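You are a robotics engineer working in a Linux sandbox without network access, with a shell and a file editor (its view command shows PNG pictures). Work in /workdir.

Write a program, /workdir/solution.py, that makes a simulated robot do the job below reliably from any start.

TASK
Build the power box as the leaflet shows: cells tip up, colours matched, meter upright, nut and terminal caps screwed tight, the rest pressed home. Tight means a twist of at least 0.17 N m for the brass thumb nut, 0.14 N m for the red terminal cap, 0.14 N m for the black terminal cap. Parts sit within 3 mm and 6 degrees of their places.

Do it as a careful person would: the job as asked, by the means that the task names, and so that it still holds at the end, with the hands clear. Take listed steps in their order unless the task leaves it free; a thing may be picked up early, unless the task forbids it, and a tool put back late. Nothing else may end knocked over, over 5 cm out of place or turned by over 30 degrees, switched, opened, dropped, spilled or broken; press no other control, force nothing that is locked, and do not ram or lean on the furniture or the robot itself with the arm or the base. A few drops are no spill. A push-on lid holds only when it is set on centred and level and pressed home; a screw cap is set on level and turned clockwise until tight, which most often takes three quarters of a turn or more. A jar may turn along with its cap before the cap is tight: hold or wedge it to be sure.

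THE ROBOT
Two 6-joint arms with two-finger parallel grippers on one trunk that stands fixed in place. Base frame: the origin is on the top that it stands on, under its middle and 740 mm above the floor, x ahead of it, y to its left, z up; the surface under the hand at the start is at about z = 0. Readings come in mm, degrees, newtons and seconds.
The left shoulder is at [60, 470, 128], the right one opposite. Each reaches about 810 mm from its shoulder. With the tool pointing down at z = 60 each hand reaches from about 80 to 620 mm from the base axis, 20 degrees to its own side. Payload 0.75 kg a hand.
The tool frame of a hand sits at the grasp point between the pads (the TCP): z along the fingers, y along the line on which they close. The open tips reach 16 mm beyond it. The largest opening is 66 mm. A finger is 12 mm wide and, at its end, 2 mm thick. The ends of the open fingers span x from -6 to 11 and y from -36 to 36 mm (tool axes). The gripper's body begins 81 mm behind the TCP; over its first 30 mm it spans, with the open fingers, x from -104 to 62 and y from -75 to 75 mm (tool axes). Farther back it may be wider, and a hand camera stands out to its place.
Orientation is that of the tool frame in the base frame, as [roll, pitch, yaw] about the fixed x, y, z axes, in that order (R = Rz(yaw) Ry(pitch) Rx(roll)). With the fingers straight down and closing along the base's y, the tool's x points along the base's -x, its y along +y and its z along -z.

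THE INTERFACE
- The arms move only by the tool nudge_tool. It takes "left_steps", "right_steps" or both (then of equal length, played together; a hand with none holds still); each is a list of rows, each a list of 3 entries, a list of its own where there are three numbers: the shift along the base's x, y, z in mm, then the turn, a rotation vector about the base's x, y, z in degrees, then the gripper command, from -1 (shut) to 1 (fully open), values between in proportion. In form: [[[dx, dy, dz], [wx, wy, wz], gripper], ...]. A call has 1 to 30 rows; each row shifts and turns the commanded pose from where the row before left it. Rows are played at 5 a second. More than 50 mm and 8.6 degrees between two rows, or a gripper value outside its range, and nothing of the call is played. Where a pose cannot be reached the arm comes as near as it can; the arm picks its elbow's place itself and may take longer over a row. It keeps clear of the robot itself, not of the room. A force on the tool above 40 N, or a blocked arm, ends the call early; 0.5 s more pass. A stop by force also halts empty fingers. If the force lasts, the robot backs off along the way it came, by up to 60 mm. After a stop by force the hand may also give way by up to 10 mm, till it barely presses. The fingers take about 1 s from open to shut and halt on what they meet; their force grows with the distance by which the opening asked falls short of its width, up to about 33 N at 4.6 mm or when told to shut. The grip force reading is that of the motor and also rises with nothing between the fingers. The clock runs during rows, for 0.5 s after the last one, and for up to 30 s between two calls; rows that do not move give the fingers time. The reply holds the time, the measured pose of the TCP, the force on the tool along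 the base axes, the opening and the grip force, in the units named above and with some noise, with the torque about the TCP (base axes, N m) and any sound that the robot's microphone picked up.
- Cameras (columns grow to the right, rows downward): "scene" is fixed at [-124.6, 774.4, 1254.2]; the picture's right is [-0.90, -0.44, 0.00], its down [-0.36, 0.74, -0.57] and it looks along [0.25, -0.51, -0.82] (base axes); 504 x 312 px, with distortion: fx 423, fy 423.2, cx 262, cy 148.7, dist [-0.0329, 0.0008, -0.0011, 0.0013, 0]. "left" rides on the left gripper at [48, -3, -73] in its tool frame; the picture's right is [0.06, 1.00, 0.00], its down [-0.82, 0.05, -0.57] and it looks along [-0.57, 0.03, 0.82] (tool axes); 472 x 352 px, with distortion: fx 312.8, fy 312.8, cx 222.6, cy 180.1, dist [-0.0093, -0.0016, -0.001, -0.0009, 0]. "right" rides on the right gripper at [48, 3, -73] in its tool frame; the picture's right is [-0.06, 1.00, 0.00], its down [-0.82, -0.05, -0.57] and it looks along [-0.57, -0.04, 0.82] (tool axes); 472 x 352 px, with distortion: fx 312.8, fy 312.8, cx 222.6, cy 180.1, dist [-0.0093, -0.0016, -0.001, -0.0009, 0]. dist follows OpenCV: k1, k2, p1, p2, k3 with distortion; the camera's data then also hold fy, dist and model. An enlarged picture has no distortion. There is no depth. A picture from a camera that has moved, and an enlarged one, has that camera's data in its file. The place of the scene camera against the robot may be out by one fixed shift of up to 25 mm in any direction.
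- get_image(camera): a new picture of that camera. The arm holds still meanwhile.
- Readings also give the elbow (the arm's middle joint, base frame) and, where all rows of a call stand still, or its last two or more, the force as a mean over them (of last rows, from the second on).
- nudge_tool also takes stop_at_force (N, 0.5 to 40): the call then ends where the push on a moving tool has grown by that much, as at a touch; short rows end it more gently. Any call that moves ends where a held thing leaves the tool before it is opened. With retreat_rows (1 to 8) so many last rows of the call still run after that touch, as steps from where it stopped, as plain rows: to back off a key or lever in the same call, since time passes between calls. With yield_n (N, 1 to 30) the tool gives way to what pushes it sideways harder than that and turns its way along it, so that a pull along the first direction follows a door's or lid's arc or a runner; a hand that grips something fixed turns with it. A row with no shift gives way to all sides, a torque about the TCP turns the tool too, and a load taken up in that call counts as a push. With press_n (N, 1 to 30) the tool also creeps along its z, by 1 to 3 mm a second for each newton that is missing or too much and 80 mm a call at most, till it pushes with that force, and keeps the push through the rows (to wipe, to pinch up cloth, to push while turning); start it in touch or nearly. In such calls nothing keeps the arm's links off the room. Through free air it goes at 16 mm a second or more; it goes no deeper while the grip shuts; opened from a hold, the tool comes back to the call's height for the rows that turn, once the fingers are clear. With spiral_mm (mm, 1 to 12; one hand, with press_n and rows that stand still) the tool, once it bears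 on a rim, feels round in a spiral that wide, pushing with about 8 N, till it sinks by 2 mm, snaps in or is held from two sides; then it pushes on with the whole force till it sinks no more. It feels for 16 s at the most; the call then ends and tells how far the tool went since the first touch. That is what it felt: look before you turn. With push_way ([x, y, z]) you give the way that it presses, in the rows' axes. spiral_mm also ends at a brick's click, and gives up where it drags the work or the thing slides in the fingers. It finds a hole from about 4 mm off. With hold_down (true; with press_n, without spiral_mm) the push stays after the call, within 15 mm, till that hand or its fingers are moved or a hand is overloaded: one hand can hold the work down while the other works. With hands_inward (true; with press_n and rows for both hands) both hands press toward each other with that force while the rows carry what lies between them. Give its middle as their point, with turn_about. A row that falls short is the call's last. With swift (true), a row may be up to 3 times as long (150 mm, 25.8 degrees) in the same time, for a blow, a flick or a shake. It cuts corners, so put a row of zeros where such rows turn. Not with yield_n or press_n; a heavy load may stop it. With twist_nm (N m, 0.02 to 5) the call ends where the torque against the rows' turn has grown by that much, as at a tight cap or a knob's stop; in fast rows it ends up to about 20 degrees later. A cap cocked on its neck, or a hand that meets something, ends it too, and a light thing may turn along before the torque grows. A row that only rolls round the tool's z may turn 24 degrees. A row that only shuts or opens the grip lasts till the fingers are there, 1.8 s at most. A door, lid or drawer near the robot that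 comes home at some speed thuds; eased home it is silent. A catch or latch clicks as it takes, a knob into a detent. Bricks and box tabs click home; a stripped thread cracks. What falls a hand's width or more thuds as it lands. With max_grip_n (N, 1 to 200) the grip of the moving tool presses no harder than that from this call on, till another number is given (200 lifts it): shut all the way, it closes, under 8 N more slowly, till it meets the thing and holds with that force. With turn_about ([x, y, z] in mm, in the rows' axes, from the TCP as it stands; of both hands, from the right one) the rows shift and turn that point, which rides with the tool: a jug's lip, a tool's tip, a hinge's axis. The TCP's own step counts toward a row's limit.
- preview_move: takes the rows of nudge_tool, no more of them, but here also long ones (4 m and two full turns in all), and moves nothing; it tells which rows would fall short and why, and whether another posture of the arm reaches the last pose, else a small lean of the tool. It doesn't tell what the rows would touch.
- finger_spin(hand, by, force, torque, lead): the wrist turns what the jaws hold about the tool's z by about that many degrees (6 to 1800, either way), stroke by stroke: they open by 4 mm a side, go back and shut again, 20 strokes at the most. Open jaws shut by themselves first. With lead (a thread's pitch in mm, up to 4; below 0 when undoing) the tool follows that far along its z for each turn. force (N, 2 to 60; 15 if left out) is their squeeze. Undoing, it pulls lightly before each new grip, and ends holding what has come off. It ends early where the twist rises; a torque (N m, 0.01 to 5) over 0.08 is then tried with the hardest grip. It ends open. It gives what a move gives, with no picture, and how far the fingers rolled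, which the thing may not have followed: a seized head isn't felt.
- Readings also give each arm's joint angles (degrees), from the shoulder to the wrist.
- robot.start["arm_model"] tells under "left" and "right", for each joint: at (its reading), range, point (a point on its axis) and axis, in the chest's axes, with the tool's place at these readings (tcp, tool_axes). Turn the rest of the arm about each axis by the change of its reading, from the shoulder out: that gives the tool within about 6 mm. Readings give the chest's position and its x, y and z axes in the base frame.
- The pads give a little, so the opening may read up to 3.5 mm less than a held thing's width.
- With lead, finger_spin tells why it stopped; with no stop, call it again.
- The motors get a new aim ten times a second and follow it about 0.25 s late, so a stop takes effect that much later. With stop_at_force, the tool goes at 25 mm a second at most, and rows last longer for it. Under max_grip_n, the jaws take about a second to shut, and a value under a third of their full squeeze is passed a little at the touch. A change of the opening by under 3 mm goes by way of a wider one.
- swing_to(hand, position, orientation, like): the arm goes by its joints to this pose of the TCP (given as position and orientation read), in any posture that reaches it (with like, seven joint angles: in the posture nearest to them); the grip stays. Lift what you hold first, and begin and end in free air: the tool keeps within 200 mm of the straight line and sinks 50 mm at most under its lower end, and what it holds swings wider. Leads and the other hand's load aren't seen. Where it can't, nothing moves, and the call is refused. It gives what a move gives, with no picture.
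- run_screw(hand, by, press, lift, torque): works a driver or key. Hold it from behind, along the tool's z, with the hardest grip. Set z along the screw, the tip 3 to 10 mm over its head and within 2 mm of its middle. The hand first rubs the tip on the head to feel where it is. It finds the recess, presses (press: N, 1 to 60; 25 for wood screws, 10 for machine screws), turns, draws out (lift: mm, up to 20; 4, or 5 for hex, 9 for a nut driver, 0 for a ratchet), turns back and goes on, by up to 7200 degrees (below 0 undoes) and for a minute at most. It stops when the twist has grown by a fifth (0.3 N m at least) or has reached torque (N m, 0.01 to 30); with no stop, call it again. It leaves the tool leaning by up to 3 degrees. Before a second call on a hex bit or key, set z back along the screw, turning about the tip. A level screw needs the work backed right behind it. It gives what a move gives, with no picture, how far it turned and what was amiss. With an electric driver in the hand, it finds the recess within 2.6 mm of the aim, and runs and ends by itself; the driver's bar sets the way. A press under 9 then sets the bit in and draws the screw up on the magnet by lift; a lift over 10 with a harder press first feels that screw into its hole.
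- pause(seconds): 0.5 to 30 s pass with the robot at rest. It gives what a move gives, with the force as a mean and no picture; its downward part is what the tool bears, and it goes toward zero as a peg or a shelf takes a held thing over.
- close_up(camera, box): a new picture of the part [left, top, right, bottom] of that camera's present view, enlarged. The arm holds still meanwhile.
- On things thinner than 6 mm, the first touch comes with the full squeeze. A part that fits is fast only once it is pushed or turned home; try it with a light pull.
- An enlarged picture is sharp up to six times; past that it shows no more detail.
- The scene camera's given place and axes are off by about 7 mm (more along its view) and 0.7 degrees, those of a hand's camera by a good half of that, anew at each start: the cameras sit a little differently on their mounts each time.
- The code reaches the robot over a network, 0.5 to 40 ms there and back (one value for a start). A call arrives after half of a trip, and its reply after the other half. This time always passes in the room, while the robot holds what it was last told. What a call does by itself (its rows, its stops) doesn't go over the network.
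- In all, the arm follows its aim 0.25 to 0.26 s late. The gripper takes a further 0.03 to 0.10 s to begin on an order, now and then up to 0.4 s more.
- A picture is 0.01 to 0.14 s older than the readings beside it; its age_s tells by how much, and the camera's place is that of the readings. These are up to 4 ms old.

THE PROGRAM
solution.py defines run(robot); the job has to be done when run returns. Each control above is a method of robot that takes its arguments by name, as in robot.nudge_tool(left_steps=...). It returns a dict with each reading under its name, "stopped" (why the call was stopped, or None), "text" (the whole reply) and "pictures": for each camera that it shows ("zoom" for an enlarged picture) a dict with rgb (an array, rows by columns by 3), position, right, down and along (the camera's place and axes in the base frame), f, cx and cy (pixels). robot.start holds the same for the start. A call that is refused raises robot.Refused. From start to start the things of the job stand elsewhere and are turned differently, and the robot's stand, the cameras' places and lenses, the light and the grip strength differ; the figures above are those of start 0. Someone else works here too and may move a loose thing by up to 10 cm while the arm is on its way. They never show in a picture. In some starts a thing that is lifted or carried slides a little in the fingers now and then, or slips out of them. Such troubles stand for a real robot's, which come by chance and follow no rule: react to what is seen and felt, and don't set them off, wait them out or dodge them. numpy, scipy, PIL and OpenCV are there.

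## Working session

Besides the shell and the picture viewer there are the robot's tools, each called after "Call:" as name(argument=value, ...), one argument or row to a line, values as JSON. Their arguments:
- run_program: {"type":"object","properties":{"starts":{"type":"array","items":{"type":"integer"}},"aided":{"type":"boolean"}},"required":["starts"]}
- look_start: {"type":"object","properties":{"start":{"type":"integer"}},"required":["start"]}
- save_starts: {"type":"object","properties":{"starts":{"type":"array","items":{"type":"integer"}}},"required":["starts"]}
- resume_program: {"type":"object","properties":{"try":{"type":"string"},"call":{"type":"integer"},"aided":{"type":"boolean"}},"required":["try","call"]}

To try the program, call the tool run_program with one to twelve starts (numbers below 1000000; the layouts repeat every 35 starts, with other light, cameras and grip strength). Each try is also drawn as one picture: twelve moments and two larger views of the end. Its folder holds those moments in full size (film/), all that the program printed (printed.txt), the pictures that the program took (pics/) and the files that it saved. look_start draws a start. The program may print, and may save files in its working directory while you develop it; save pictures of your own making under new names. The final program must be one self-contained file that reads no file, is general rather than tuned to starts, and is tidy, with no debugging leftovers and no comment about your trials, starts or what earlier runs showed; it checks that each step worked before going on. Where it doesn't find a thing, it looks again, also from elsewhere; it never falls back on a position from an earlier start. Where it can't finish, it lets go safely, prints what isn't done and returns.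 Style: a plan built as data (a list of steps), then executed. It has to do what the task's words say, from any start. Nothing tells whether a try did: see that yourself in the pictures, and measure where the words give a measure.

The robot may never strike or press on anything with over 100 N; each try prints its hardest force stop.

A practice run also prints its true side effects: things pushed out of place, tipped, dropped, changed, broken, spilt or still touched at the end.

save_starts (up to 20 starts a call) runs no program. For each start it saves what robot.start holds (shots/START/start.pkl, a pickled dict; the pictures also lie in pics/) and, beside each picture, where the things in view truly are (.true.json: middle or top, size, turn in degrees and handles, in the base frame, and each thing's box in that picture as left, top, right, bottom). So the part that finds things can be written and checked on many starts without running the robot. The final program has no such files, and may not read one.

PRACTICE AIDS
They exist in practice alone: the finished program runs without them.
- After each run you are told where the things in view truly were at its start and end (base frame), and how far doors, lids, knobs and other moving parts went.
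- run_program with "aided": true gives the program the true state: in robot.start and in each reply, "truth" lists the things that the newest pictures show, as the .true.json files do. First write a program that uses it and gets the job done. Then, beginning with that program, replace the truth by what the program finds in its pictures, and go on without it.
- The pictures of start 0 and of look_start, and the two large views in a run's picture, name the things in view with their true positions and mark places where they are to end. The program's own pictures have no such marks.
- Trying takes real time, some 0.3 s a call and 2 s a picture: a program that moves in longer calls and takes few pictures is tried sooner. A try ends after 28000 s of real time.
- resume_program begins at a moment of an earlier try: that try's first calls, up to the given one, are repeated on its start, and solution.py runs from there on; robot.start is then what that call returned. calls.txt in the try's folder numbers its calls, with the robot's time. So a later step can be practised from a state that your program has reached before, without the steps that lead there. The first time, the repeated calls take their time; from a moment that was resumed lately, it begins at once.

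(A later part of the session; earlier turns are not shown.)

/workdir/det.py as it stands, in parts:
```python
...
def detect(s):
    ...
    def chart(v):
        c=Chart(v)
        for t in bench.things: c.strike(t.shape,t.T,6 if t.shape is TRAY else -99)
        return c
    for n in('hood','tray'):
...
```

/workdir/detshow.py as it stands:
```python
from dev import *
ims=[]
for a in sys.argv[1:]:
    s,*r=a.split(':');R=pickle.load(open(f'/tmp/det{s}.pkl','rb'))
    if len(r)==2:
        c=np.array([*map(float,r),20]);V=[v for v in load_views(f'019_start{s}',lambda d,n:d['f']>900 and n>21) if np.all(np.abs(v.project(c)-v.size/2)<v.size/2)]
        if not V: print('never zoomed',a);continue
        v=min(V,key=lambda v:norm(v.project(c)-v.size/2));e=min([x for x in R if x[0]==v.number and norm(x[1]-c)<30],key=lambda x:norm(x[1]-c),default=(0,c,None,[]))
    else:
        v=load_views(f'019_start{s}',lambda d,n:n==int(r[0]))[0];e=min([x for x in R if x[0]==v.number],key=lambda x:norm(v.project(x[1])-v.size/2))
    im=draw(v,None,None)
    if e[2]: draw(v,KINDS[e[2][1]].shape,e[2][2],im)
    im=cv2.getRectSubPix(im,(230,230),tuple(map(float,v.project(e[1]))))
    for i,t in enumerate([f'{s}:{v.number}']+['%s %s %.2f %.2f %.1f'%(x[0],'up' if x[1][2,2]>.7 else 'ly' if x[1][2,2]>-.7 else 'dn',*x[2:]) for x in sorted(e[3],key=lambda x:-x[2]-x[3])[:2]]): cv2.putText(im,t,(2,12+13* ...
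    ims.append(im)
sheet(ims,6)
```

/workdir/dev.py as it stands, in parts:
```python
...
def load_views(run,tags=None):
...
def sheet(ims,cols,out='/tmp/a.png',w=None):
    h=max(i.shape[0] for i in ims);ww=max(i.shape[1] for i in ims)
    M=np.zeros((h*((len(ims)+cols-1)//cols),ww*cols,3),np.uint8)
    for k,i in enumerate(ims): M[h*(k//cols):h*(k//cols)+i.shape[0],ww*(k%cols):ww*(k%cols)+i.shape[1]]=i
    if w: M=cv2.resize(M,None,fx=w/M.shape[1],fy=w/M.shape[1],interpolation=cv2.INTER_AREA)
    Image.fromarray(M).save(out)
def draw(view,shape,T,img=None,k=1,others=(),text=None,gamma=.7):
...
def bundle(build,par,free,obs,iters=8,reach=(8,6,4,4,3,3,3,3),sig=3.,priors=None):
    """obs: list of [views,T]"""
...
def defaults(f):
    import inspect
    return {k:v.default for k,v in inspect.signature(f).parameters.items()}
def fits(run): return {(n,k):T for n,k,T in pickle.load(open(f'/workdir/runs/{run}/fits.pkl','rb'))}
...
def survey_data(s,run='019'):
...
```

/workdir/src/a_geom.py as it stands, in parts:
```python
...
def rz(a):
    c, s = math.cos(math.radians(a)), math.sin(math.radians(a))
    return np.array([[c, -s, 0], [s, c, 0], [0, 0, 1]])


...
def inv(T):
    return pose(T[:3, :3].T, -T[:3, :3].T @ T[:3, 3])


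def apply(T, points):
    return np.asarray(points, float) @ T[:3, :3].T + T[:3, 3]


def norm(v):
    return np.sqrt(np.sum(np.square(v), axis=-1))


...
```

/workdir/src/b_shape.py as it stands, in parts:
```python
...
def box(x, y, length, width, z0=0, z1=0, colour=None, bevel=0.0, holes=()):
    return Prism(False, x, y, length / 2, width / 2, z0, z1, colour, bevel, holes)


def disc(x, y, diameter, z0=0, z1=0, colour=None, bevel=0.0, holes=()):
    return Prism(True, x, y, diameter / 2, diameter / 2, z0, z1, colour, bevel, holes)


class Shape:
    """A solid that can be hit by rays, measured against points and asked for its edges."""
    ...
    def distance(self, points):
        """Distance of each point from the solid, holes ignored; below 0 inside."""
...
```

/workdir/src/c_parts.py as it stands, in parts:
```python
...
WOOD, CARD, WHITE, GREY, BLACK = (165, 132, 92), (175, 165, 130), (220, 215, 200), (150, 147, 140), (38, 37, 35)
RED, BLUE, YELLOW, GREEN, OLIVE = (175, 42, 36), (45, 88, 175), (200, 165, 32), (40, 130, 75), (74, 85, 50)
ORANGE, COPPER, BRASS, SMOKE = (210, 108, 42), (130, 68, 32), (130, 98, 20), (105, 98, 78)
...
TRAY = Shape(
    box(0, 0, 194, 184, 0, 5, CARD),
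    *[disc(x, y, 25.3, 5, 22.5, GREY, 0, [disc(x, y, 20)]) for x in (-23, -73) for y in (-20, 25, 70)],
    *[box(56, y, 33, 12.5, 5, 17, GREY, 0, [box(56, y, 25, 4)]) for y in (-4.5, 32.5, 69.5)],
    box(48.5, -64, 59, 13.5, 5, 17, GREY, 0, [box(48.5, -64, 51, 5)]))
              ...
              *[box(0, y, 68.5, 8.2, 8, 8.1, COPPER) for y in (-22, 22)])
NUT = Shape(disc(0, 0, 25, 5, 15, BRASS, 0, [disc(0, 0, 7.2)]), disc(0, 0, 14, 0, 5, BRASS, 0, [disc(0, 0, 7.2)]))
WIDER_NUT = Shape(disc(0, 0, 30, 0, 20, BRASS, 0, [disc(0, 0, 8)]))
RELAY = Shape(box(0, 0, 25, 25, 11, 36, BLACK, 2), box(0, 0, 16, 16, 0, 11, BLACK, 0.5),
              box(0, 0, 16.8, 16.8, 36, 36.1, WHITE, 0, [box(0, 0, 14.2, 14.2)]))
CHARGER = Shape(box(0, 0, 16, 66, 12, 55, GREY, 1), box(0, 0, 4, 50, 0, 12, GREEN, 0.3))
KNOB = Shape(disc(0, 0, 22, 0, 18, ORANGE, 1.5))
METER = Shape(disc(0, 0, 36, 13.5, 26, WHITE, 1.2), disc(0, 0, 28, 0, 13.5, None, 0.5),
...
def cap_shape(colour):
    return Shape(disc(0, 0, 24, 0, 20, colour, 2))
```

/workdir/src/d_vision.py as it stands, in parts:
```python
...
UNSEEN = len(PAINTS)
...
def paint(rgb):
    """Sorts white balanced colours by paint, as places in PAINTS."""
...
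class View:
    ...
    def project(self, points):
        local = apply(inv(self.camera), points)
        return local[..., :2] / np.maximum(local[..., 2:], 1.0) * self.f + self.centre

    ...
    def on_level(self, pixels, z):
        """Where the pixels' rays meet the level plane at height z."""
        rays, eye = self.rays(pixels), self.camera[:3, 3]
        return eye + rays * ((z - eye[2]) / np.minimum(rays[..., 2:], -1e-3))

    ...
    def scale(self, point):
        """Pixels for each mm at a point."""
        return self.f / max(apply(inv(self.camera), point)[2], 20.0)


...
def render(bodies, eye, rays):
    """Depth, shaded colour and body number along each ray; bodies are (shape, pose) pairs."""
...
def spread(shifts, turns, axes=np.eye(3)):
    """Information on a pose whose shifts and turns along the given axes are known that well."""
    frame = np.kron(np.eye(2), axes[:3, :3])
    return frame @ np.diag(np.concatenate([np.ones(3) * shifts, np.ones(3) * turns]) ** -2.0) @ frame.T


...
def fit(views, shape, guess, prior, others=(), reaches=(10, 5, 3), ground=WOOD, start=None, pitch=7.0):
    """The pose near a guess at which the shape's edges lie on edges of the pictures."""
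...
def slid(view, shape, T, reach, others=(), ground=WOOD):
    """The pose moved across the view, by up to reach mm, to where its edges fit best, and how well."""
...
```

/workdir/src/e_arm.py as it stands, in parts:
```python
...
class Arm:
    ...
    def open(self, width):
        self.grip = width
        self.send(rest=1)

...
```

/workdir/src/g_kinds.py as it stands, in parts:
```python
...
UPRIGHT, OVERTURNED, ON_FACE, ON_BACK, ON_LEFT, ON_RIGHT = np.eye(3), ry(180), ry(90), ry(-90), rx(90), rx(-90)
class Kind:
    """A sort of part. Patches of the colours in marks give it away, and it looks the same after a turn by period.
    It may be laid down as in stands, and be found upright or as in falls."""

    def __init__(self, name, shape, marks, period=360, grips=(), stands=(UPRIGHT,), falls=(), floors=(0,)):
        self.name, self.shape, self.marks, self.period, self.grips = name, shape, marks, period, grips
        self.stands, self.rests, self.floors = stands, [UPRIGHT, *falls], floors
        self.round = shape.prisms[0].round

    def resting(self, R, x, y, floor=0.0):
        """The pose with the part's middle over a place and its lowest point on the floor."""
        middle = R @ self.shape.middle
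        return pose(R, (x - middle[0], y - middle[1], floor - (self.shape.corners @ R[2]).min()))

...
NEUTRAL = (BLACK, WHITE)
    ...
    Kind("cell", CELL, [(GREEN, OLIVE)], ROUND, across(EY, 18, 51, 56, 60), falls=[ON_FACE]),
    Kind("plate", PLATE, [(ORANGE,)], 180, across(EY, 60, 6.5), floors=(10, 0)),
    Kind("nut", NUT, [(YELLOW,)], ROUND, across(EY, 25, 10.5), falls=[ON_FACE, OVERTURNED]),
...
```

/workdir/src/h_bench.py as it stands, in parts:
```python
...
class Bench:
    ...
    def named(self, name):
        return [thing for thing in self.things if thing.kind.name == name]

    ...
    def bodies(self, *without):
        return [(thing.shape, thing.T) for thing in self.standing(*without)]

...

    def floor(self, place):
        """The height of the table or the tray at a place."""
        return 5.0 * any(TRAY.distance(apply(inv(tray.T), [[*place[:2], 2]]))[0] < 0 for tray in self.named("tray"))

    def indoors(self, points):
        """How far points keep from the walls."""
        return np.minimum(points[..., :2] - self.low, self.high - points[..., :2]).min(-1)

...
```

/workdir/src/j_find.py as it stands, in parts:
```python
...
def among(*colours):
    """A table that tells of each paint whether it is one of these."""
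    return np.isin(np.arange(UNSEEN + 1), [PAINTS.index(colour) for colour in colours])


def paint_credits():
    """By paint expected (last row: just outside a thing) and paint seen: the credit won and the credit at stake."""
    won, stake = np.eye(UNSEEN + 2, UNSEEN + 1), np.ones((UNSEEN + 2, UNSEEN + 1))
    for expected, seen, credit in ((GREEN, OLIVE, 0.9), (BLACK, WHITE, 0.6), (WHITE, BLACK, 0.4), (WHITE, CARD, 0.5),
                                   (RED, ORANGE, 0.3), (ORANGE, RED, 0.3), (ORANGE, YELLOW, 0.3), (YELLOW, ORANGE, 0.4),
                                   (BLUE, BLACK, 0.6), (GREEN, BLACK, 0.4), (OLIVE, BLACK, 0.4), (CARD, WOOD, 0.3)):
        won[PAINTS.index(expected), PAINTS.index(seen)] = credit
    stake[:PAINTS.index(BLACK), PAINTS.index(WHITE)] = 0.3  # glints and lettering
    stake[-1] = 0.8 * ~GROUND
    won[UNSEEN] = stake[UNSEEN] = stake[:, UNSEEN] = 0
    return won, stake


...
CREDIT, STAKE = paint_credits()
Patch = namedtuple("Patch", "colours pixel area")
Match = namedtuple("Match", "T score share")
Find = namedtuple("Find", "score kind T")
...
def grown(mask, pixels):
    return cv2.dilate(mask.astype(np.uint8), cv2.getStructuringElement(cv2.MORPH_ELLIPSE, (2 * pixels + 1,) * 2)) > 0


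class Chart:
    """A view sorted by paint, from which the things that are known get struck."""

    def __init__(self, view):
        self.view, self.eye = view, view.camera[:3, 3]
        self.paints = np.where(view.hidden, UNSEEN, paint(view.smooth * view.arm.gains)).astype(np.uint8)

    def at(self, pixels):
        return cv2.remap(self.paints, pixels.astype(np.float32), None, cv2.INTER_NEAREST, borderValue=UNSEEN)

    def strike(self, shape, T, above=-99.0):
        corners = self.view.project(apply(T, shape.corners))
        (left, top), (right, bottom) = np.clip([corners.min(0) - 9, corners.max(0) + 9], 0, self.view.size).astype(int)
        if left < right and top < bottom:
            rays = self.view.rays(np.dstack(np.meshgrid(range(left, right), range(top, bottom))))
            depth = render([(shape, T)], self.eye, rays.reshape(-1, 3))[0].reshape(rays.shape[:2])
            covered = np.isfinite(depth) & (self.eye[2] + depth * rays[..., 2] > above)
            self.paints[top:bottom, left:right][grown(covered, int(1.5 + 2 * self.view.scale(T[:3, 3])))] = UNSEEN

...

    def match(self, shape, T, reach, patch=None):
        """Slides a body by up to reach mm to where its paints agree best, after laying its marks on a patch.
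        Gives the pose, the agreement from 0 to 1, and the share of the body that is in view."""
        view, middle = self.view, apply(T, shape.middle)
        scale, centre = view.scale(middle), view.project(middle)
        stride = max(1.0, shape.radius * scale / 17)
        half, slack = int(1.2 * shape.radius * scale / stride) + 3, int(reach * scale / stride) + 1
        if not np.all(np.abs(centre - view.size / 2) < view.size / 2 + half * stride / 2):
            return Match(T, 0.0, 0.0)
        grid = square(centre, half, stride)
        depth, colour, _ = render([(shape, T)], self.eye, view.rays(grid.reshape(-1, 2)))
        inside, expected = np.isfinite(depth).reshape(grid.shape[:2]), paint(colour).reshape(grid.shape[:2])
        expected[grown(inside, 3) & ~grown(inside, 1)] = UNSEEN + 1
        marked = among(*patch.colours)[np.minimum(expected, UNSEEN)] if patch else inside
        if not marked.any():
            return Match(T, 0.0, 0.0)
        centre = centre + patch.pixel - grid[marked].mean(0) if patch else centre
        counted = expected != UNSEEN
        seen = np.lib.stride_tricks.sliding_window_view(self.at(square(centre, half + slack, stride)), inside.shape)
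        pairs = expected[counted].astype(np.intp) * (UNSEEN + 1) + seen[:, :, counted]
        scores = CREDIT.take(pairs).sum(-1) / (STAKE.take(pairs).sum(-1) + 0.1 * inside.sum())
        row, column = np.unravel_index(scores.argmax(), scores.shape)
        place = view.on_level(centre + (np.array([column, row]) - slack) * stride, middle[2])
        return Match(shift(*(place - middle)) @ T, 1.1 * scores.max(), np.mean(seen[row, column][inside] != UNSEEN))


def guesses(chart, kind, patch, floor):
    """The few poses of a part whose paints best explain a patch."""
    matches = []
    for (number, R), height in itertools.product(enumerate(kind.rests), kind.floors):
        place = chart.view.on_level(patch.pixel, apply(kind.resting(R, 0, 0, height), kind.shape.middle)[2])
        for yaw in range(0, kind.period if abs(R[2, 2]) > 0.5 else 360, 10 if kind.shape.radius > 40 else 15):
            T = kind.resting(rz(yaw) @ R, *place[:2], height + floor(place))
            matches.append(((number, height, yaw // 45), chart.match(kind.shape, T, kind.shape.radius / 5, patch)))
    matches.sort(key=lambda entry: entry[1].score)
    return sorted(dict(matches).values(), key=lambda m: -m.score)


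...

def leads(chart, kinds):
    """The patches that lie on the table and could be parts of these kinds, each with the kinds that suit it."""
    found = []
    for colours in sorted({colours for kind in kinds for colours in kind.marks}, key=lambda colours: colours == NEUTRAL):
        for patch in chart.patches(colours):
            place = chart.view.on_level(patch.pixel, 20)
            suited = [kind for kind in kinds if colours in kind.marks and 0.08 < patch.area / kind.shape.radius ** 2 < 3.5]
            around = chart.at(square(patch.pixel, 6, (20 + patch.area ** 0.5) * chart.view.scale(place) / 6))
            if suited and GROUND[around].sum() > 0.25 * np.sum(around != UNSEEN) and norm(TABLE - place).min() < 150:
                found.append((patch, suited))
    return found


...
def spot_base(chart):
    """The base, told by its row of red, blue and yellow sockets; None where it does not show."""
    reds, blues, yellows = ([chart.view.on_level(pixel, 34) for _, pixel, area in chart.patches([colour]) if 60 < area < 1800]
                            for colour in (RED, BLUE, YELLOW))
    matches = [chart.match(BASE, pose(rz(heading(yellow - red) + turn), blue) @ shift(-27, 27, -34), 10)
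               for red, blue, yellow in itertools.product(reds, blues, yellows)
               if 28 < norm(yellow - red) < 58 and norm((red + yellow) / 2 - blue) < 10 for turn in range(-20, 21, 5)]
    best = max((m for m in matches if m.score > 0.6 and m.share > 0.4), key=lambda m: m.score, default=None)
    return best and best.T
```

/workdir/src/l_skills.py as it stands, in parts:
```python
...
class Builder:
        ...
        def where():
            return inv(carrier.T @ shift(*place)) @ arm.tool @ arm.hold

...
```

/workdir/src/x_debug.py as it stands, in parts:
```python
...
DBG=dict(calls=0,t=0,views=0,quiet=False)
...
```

```bash
cd /workdir && python3 - <<'E'
p='/workdir/src/c_parts.py';s=open(p).read()
s=s.replace('box(0, 0, 25, 25, 11, 36, BLACK, 2), box(0, 0, 16, 16, 0, 11, BLACK, 0.5)','box(0, 0, 25, 25, 10, 36, BLACK, 1.6), box(0, 0, 16, 16, 0, 10, None, 0.5)')
s=s.replace('WIDER_NUT = Shape(disc(0, 0, 30, 0, 20, BRASS, 0, [disc(0, 0, 8)]))','WIDER_NUT = Shape(disc(0, 0, 29.6, 0, 16, BRASS, 0, [disc(0, 0, 8.8)]))')
s=s.replace('disc(0, 0, 25, 5, 15, BRASS, 0, [disc(0, 0, 7.2)]), disc(0, 0, 14, 0, 5, BRASS, 0, [disc(0, 0, 7.2)])','disc(0, 0, 25, 5, 15, BRASS, 0.5, [disc(0, 0, 7)]), disc(0, 0, 14, 0, 5, BRASS, 0, [disc(0, 0, 7)])')
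s=s.replace('disc(0, 0, 24, 0, 20, colour, 2)','disc(0, 0, 24.5, 0, 20, colour, 2.5)').replace('ORANGE, 1.5))','ORANGE, 1.3))').replace('box(0, 0, 16, 66, 12, 55, GREY, 1)','box(0, 0, 16, 65.4, 12, 55, GREY, 0.3)')
open(p,'w').write(s)
p='/workdir/src/j_find.py';s=open(p).read()
s=s.replace('''    won[UNSEEN] = stake[UNSEEN] = stake[:, UNSEEN] = 0
''','''    won[UNSEEN], stake[UNSEEN] = 0.5 * among(*NEUTRAL), 0.5  # bare metal
    stake[:, UNSEEN] = 0
''').replace('(CARD, WOOD, 0.3)):','(CARD, WOOD, 0.3),\n                                   (GREEN, CARD, 0.4)):')
s=s.replace('''        self.paints = np.where(view.hidden, UNSEEN, paint(view.smooth * view.arm.gains)).astype(np.uint8)
''','''        self.paints = np.where(view.hidden, UNSEEN, paint(view.smooth * view.arm.gains)).astype(np.uint8)
        self.fringe = grown(np.pad(view.hidden[1:-1, 1:-1], 1, constant_values=1), 3)
        for shape, T in known:
            self.strike(shape, T)
''').replace('def __init__(self, view):\n        self.view, self.eye','def __init__(self, view, known=()):\n        self.view, self.eye')
a=s.index('    def strike');b=s.index('    def match')
s=s[:a]+'''    def strike(self, shape, T):
        corners = self.view.project(apply(T, shape.corners))
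        (left, top), (right, bottom) = np.clip([corners.min(0) - 9, corners.max(0) + 9], 0, self.view.size).astype(int)
        part = self.paints[top:bottom, left:right]
        if part.size:
            rays = self.view.rays(np.dstack(np.meshgrid(range(left, right, 2), range(top, bottom, 2))) + 0.5)
            depth = render([(shape, T)], self.eye, rays.reshape(-1, 3))[0].reshape(rays.shape[:2])
            covered = np.isfinite(depth) & ((self.eye[2] + depth * rays[..., 2] > 7) | (shape is not TRAY))
            covered = grown(cv2.resize(covered.astype(np.uint8), part.shape[::-1]), int(1.5 + 2 * self.view.scale(T[:3, 3])))
            part[covered & (among(*NEUTRAL)[part] | (shape is not TRAY))] = UNSEEN

    def patches(self, colours):
        """Each patch of these colours: its middle pixel, its area in square mm, and whether the view cuts it."""
        mask = cv2.erode(among(*colours)[self.paints].astype(np.uint8), np.ones((2, 2)))
        bridge = int(1 + 3 * self.view.scale(self.view.on_level(self.view.size / 2, 20)))
        v, u = np.nonzero(mask)
        owner = cv2.connectedComponents(grown(mask, bridge).astype(np.uint8))[1][v, u] - 1
        counts = np.bincount(owner)
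        middles = np.column_stack([np.bincount(owner, u), np.bincount(owner, v)]) / counts[:, None] - 0.5
        return [Patch(colours, pixel, count / self.view.scale(self.view.on_level(pixel, 20)) ** 2, cut > 0.03 * count)
                for pixel, count, cut in zip(middles, counts, np.bincount(owner, self.fringe[v, u]))]

'''+s[b:]
s=s.replace('"colours pixel area"','"colours pixel area cut"').replace('for _, pixel, area in chart.patches([colour]) if 60 < area < 1800','for patch in chart.patches([colour]) if 60 < patch.area < 1800').replace('chart.view.on_level(pixel, 34)','chart.view.on_level(patch.pixel, 34)')
a=s.index('def guesses');b=s.index('def leads')
s=s[:a]+'''def guesses(chart, kind, patch, floors):
    """The poses of a part whose paints best explain a patch, each with what speaks against it beforehand."""
    matches = []
    for (rank, R), floor in itertools.product(enumerate(kind.rests), floors):
        place = chart.view.on_level(patch.pixel, apply(kind.resting(R, 0, 0, floor), kind.shape.middle)[2])
        doubt = 0.03 * rank + 0.02 * floors.index(floor)
        for yaw in range(0, kind.period if abs(R[2, 2]) > 0.5 else 360, 10 if kind.shape.radius > 45 else 15):
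            match = chart.match(kind.shape, kind.resting(rz(yaw) @ R, *place[:2], floor), kind.shape.radius / 5, patch)
            matches.append(((rank, floor, yaw // 60), (match.score - 2 * doubt, doubt, kind, match.T)))
    best = dict(sorted(matches, key=lambda entry: entry[1][0]))
    return sorted(best.values(), key=lambda guess: -guess[0])[:6]


def identify(bench, chart, kinds, patch):
    """The part and pose whose paints and edges best explain a patch; None if there is none."""
    floors, finds, others = bench.floors(chart.view.on_level(patch.pixel, 20)), [], bench.bodies()
    options = sorted((guess for kind in kinds for guess in guesses(chart, kind, patch, [*kind.perches, *floors])),
                     key=lambda guess: -guess[0])
    prior = spread((8, 8, 3), (5, 5, 12)) if any(floors) else spread((8, 8, 1), (1.5, 1.5, 12))
    for score, doubt, kind, T in options[:10]:
        if score > max(0.35, options[0][0] - 0.25):
            found = fit([chart.view], kind.shape, T, prior, others, reaches=(10, 6, 3), pitch=5)
            paints = chart.match(kind.shape, found.T, 0)
            finds.append(Find((0.4 * paints.score + 0.6 * found.score) * min(1, 0.35 + 0.8 * paints.share) - doubt, kind, found.T))
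            DBG.setdefault("alt", []).append((kind.name, found.T, paints.score, found.score, paints.share))  #DBG
    return max(finds, key=lambda find: find.score, default=None)


'''+s[b:]
s=s.replace('''if colours in kind.marks and 0.08 < patch.area / kind.shape.radius ** 2 < 3.5]''','''if colours in kind.marks and 0.06 < patch.area / kind.shape.radius ** 2 < 3.5
                      and (patch.area > 6000 if kind.shape.radius > 100 else not patch.cut)]''')
open(p,'w').write(s)
p='/workdir/src/g_kinds.py';s=open(p).read()
s=s.replace('floors=(0,)','perches=()').replace('self.floors = stands, [UPRIGHT, *falls], floors','self.perches = stands, [UPRIGHT, *falls], perches').replace('floors=(10, 0)','perches=[10]')
s=s.replace('It may be laid down as in stands, and be found upright or as in falls."""','It may be laid down as in stands, and be found upright or as in falls, also raised to its perches."""')
open(p,'w').write(s)
p='/workdir/src/h_bench.py';s=open(p).read()
a=s.index('    def floor(');b=s.index('    def indoors')
s=s[:a]+'''    def floors(self, place):
        """The heights at which a part may rest at a place, the likeliest first: the table, the tray, its holders."""
        for tray in self.named("tray"):
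            edge, holder = TRAY.distance(apply(inv(tray.T), [[*place[:2], tray.T[2, 3] + z] for z in (2.5, 16)]))
            if edge < 25:
                return [0] if edge > 0 else [5] if holder > 4 else [5, 20]
        return [0]

    def uneven(self, place):
        return any(TRAY.distance(apply(inv(tray.T), [[*place[:2], 2.5]]))[0] < 40 for tray in self.named("tray"))

'''+s[b:]
s=s.replace('''            if edge < 25:
                return [0] if edge > 0 else [5] if holder > 4 else [5, 20]''','''            if edge < 0:
                return [5] if holder > 4 else [5, 20]''')
open(p,'w').write(s)
p='/workdir/src/j_find.py';s=open(p).read()
s=s.replace('''    floors, finds, others = bench.floors(chart.view.on_level(patch.pixel, 20)), [], bench.bodies()
''','''    place, finds, others = chart.view.on_level(patch.pixel, 20), [], bench.bodies()
''').replace('*kind.perches, *floors]','*kind.perches, *bench.floors(place)]').replace('if any(floors) else','if bench.uneven(place) else')
open(p,'w').write(s)
p='/workdir/det.py';s=open(p).read()
s=s.replace("""        c=Chart(v)
        for t in bench.things: c.strike(t.shape,t.T,6 if t.shape is TRAY else -99)
        return c""","        return Chart(v,bench.bodies())").replace("m+25","m+60")
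open(p,'w').write(s)
E
sed -i 's/b<.55/b<.5/' detrep.py; ./py det.py 37 38 40 42 43 47 >/dev/null & ./py det.py 48 55 56 61 63 64 | tail -1; wait; ./py detrep.py 24 | tail -80
```

```text
64 2 30s 155
weak 37 cell [232. -93.  32.] 0.38
weak 37 cell [249.  94.  32.] 0
weak 37 nut [118. -42.   8.] 0
weak 37 relay [147.  92.  18.] 0
weak 37 charger [409. 221.  32.] 0.47
weak 38 cell [270. 268.  38.] 0.49
weak 40 cell [ 55. 202.  32.] 0.32
weak 42 cell [ 286. -139.   32.] 0.49
weak 43 cell [213. 211.   8.] 0
weak 48 cell [ 43. 190.  32.] 0.37
weak 55 cell [385. 371.   8.] 0
weak 55 yellow fuse [197. 185.  16.] 0.43
weak 55 relay [479. 264.  13.] 0
weak 61 relay [485. 154.  13.] 0
weak 63 cell [48. 91. 32.] 0.46
weak 63 cell [120.   1.  32.] 0.46
weak 63 charger [179. 255.  10.] 0
weak 64 charger [417.  78.  30.] 0
black cap? 112 [0.1  0.22 0.32 0.73]
blue fuse 29 [0.62 0.67 0.78 0.87]
blue fuse? 1 [0.59 0.59 0.59 0.59]
cell 202 [0.26 0.49 0.63 0.88]
cell? 12 [0.47 0.47 0.57 0.64]
charger 54 [0.36 0.5  0.57 0.71]
knob? 29 [0.63 0.73 0.79 0.84]
meter 5 [0.65 0.67 0.73 0.79]
meter? 112 [0.21 0.26 0.4  0.79]
nut 22 [0.41 0.52 0.71 0.82]
outlet 6 [0.52 0.66 0.82 0.85]
outlet? 25 [0.39 0.52 0.85 0.95]
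plate 30 [0.47 0.5  0.58 0.82]
red cap? 27 [0.58 0.68 0.75 0.8 ]
red fuse 28 [0.59 0.68 0.73 0.89]
relay 34 [0.59 0.66 0.73 0.89]
relay? 5 [0.61 0.67 0.78 0.8 ]
wider nut? 40 [0.22 0.53 0.63 0.7 ]
yellow fuse 31 [0.28 0.43 0.73 0.81]
0.84 48 32 red fuse is red fuse 2 18
0.83 48 28 red fuse is red fuse 2 18
0.83 48 45 red fuse is red fuse 2 18
0.83 61 118 cell is cell 4 14
0.82 55 77 cell is cell 11 6
0.80 55 78 cell is cell 10 5
0.78 43 40 cell is cell 7 1
0.77 43 44 cell is cell 10 0
0.77 48 52 red fuse is red fuse 12 13
0.76 48 56 red fuse is red fuse 12 13
0.75 48 54 red fuse is red fuse 11 11
0.75 40 107 cell is cell 8 7
0.74 37 103 red fuse is red fuse 11 6
0.73 63 110 red fuse is red fuse 7 5
0.73 63 99 red fuse is red fuse 7 5
0.73 37 25 red fuse is red fuse 9 2
0.73 63 100 red fuse is red fuse 7 5
0.71 55 81 red fuse is red fuse 8 3
0.68 63 86 charger false [175. 267.]
0.68 63 84 charger false [175. 267.]
0.68 63 87 charger false [175. 267.]
0.68 63 87 charger false [175. 267.]
0.67 48 32 yellow fuse is yellow fuse 10 7
0.67 63 90 charger false [175. 266.]
```

```bash
cd /workdir && sed -i "s/e=min(\[x for x in R if x\[0\]==v.number\],key=lambda x:norm(v.project(x\[1\])-v.size\/2))/e=max([x for x in R if x[0]==v.number and x[2] and x[2][1].startswith(r[0].lstrip('0123456789'))],key=lambda x:x[2][0])/; s/n==int(r\[0\])/n==int(re.match(r'\\\\d+',r[0])[0])/; s/\[f'{s}:{v.number}'\]/[f'{s}:{v.number} '+(str(apply(e[2][2],KINDS[e[2][1]].shape.middle).round()) if e[2] else '')]/" detshow.py && ./py detshow.py 48:32red 61:118ce 55:77ce 43:44ce 48:52red 37:103red 63:86ch 48:32y 37:232:-93 37:249:94 37:118:-42 37:147:92 37:409:221 40:55:202 43:213:211 55:479:264 61:485:154 64:417:78
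```

```text
(no output)
```

View /tmp/a.png

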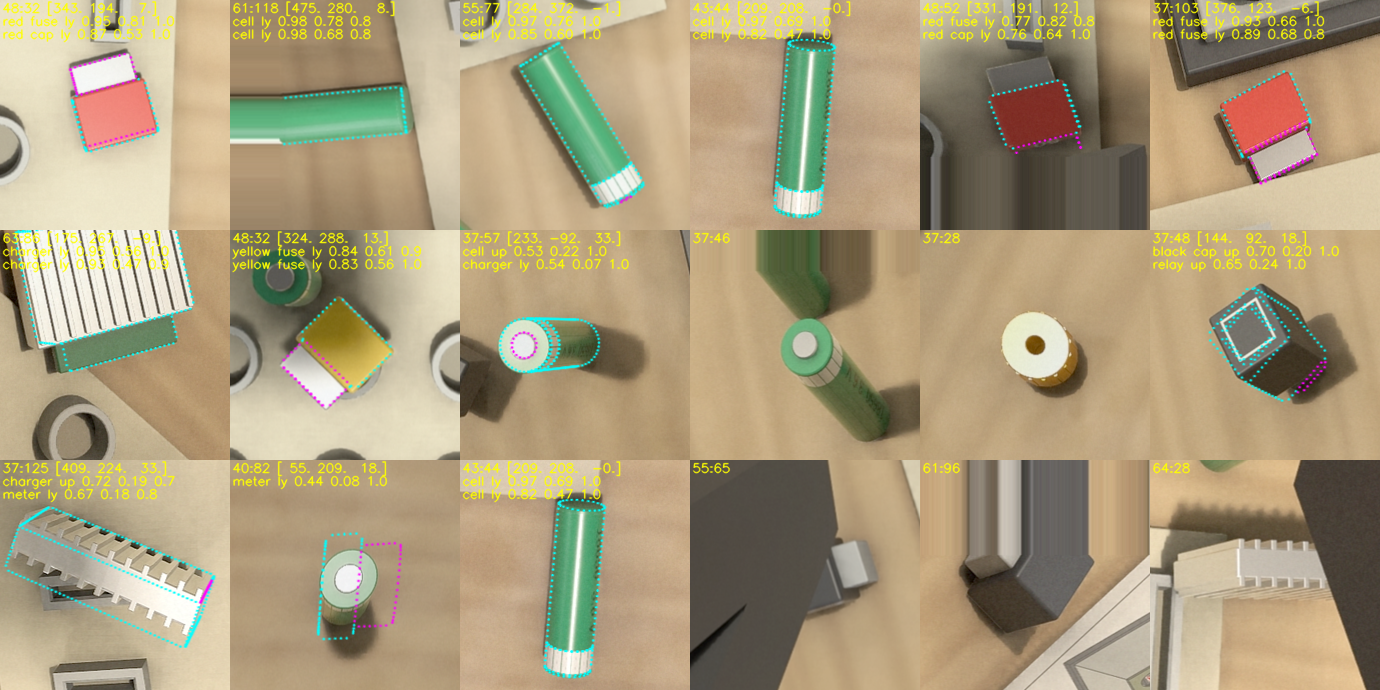

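```bash
cd /workdir && cat > /tmp/t.py <<'E'
from dev import *
obs=[]
for s,ns in((4,[28,29]),(10,[28,29])):
    F=fits(f'014_start{s}')
    for v in load_views(f'014_start{s}',lambda d,n:n in ns): obs.append([[v],F[v.number,'charger']])
def ch(L=66,z=12,zf=14,h=55,a=4,b=50,c=9,cl=64,p=6.2,f=1.8,t=16): return Shape(box(0,0,16,L,z,zf,None),box(0,0,c,cl,zf,h,GREY),*[box(0,k*p,t,f,zf,h,GREY) for k in range(-5,6)],box(0,0,a,b,0,z,GREEN,.3))
p=bundle(ch,defaults(ch),[],obs,priors=spread((9,9,1),(.5,.5,10)),iters=6)
p=bundle(ch,defaults(ch),['L','z','zf','a','b','p','f','c'],obs,priors=spread((9,9,1),(.5,.5,10)),iters=6,reach=(4,3))
base,V,T=survey_data(55);t=[t for t in T if t.kind.name=='charger'][0];z=min((z for v,Z in V for z in Z),key=lambda z:norm(z.project(t.middle)-z.size/2))
f=fit([z],ch(**p),slid(z,ch(**p),t.T,5)[0],spread((3,3,1),(1,1,3)));print(f.score)
sheet([draw(obs[1][0][0],ch(**p),obs[1][1],k=1.4),cv2.getRectSubPix(draw(z,ch(**p),f.T,k=2),(480,480),tuple(map(float,2*z.project(t.middle))))],2)
E
./py /tmp/t.py
```

```text
score 0.43 
score 0.47 L=67.6 z=11.3 zf=13.0 a=7.1 b=49.8 p=6.3 f=1.9 c=7.2
0.26253688052602586
```

View /tmp/a.png

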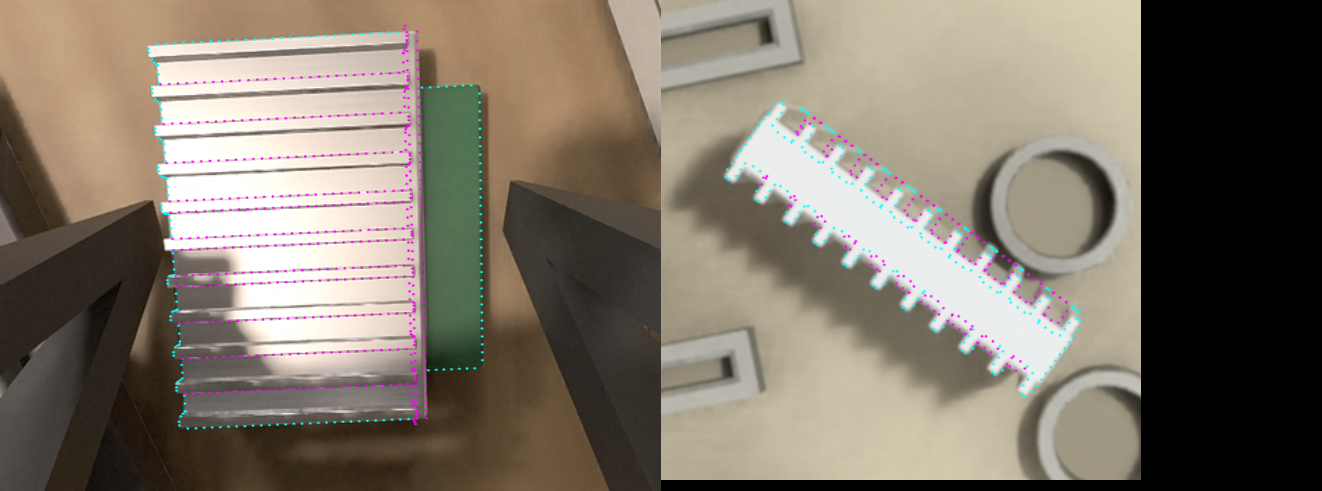

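```bash
cd /workdir; ls; wc -l src/*.py
```

```text
__pycache__
base.pkl
build.sh
cal11.pkl
cal11.py
calib.py
det.py
detrep.py
detshow.py
dev.py
fake.py
kin.pkl
lg
mont.py
pics
plot.py
py
routes.py
runs
shots
solution.py
src
start0
stats.py
stitch.py
  137 src/a_geom.py
  130 src/b_shape.py
   56 src/c_jaws.py
   52 src/c_parts.py
  233 src/d_vision.py
  221 src/e_arm.py
   59 src/f_calib.py
   91 src/g_kinds.py
  117 src/h_bench.py
   12 src/head.py
  105 src/i_route.py
  167 src/j_find.py
   85 src/k_scout.py
   37 src/kin0.py
  151 src/l_skills.py
   20 src/m_plan.py
  128 src/old_geom.py
   18 src/x_debug.py
   54 src/x_simple.py
   87 src/x_truth.py
 1960 total
```

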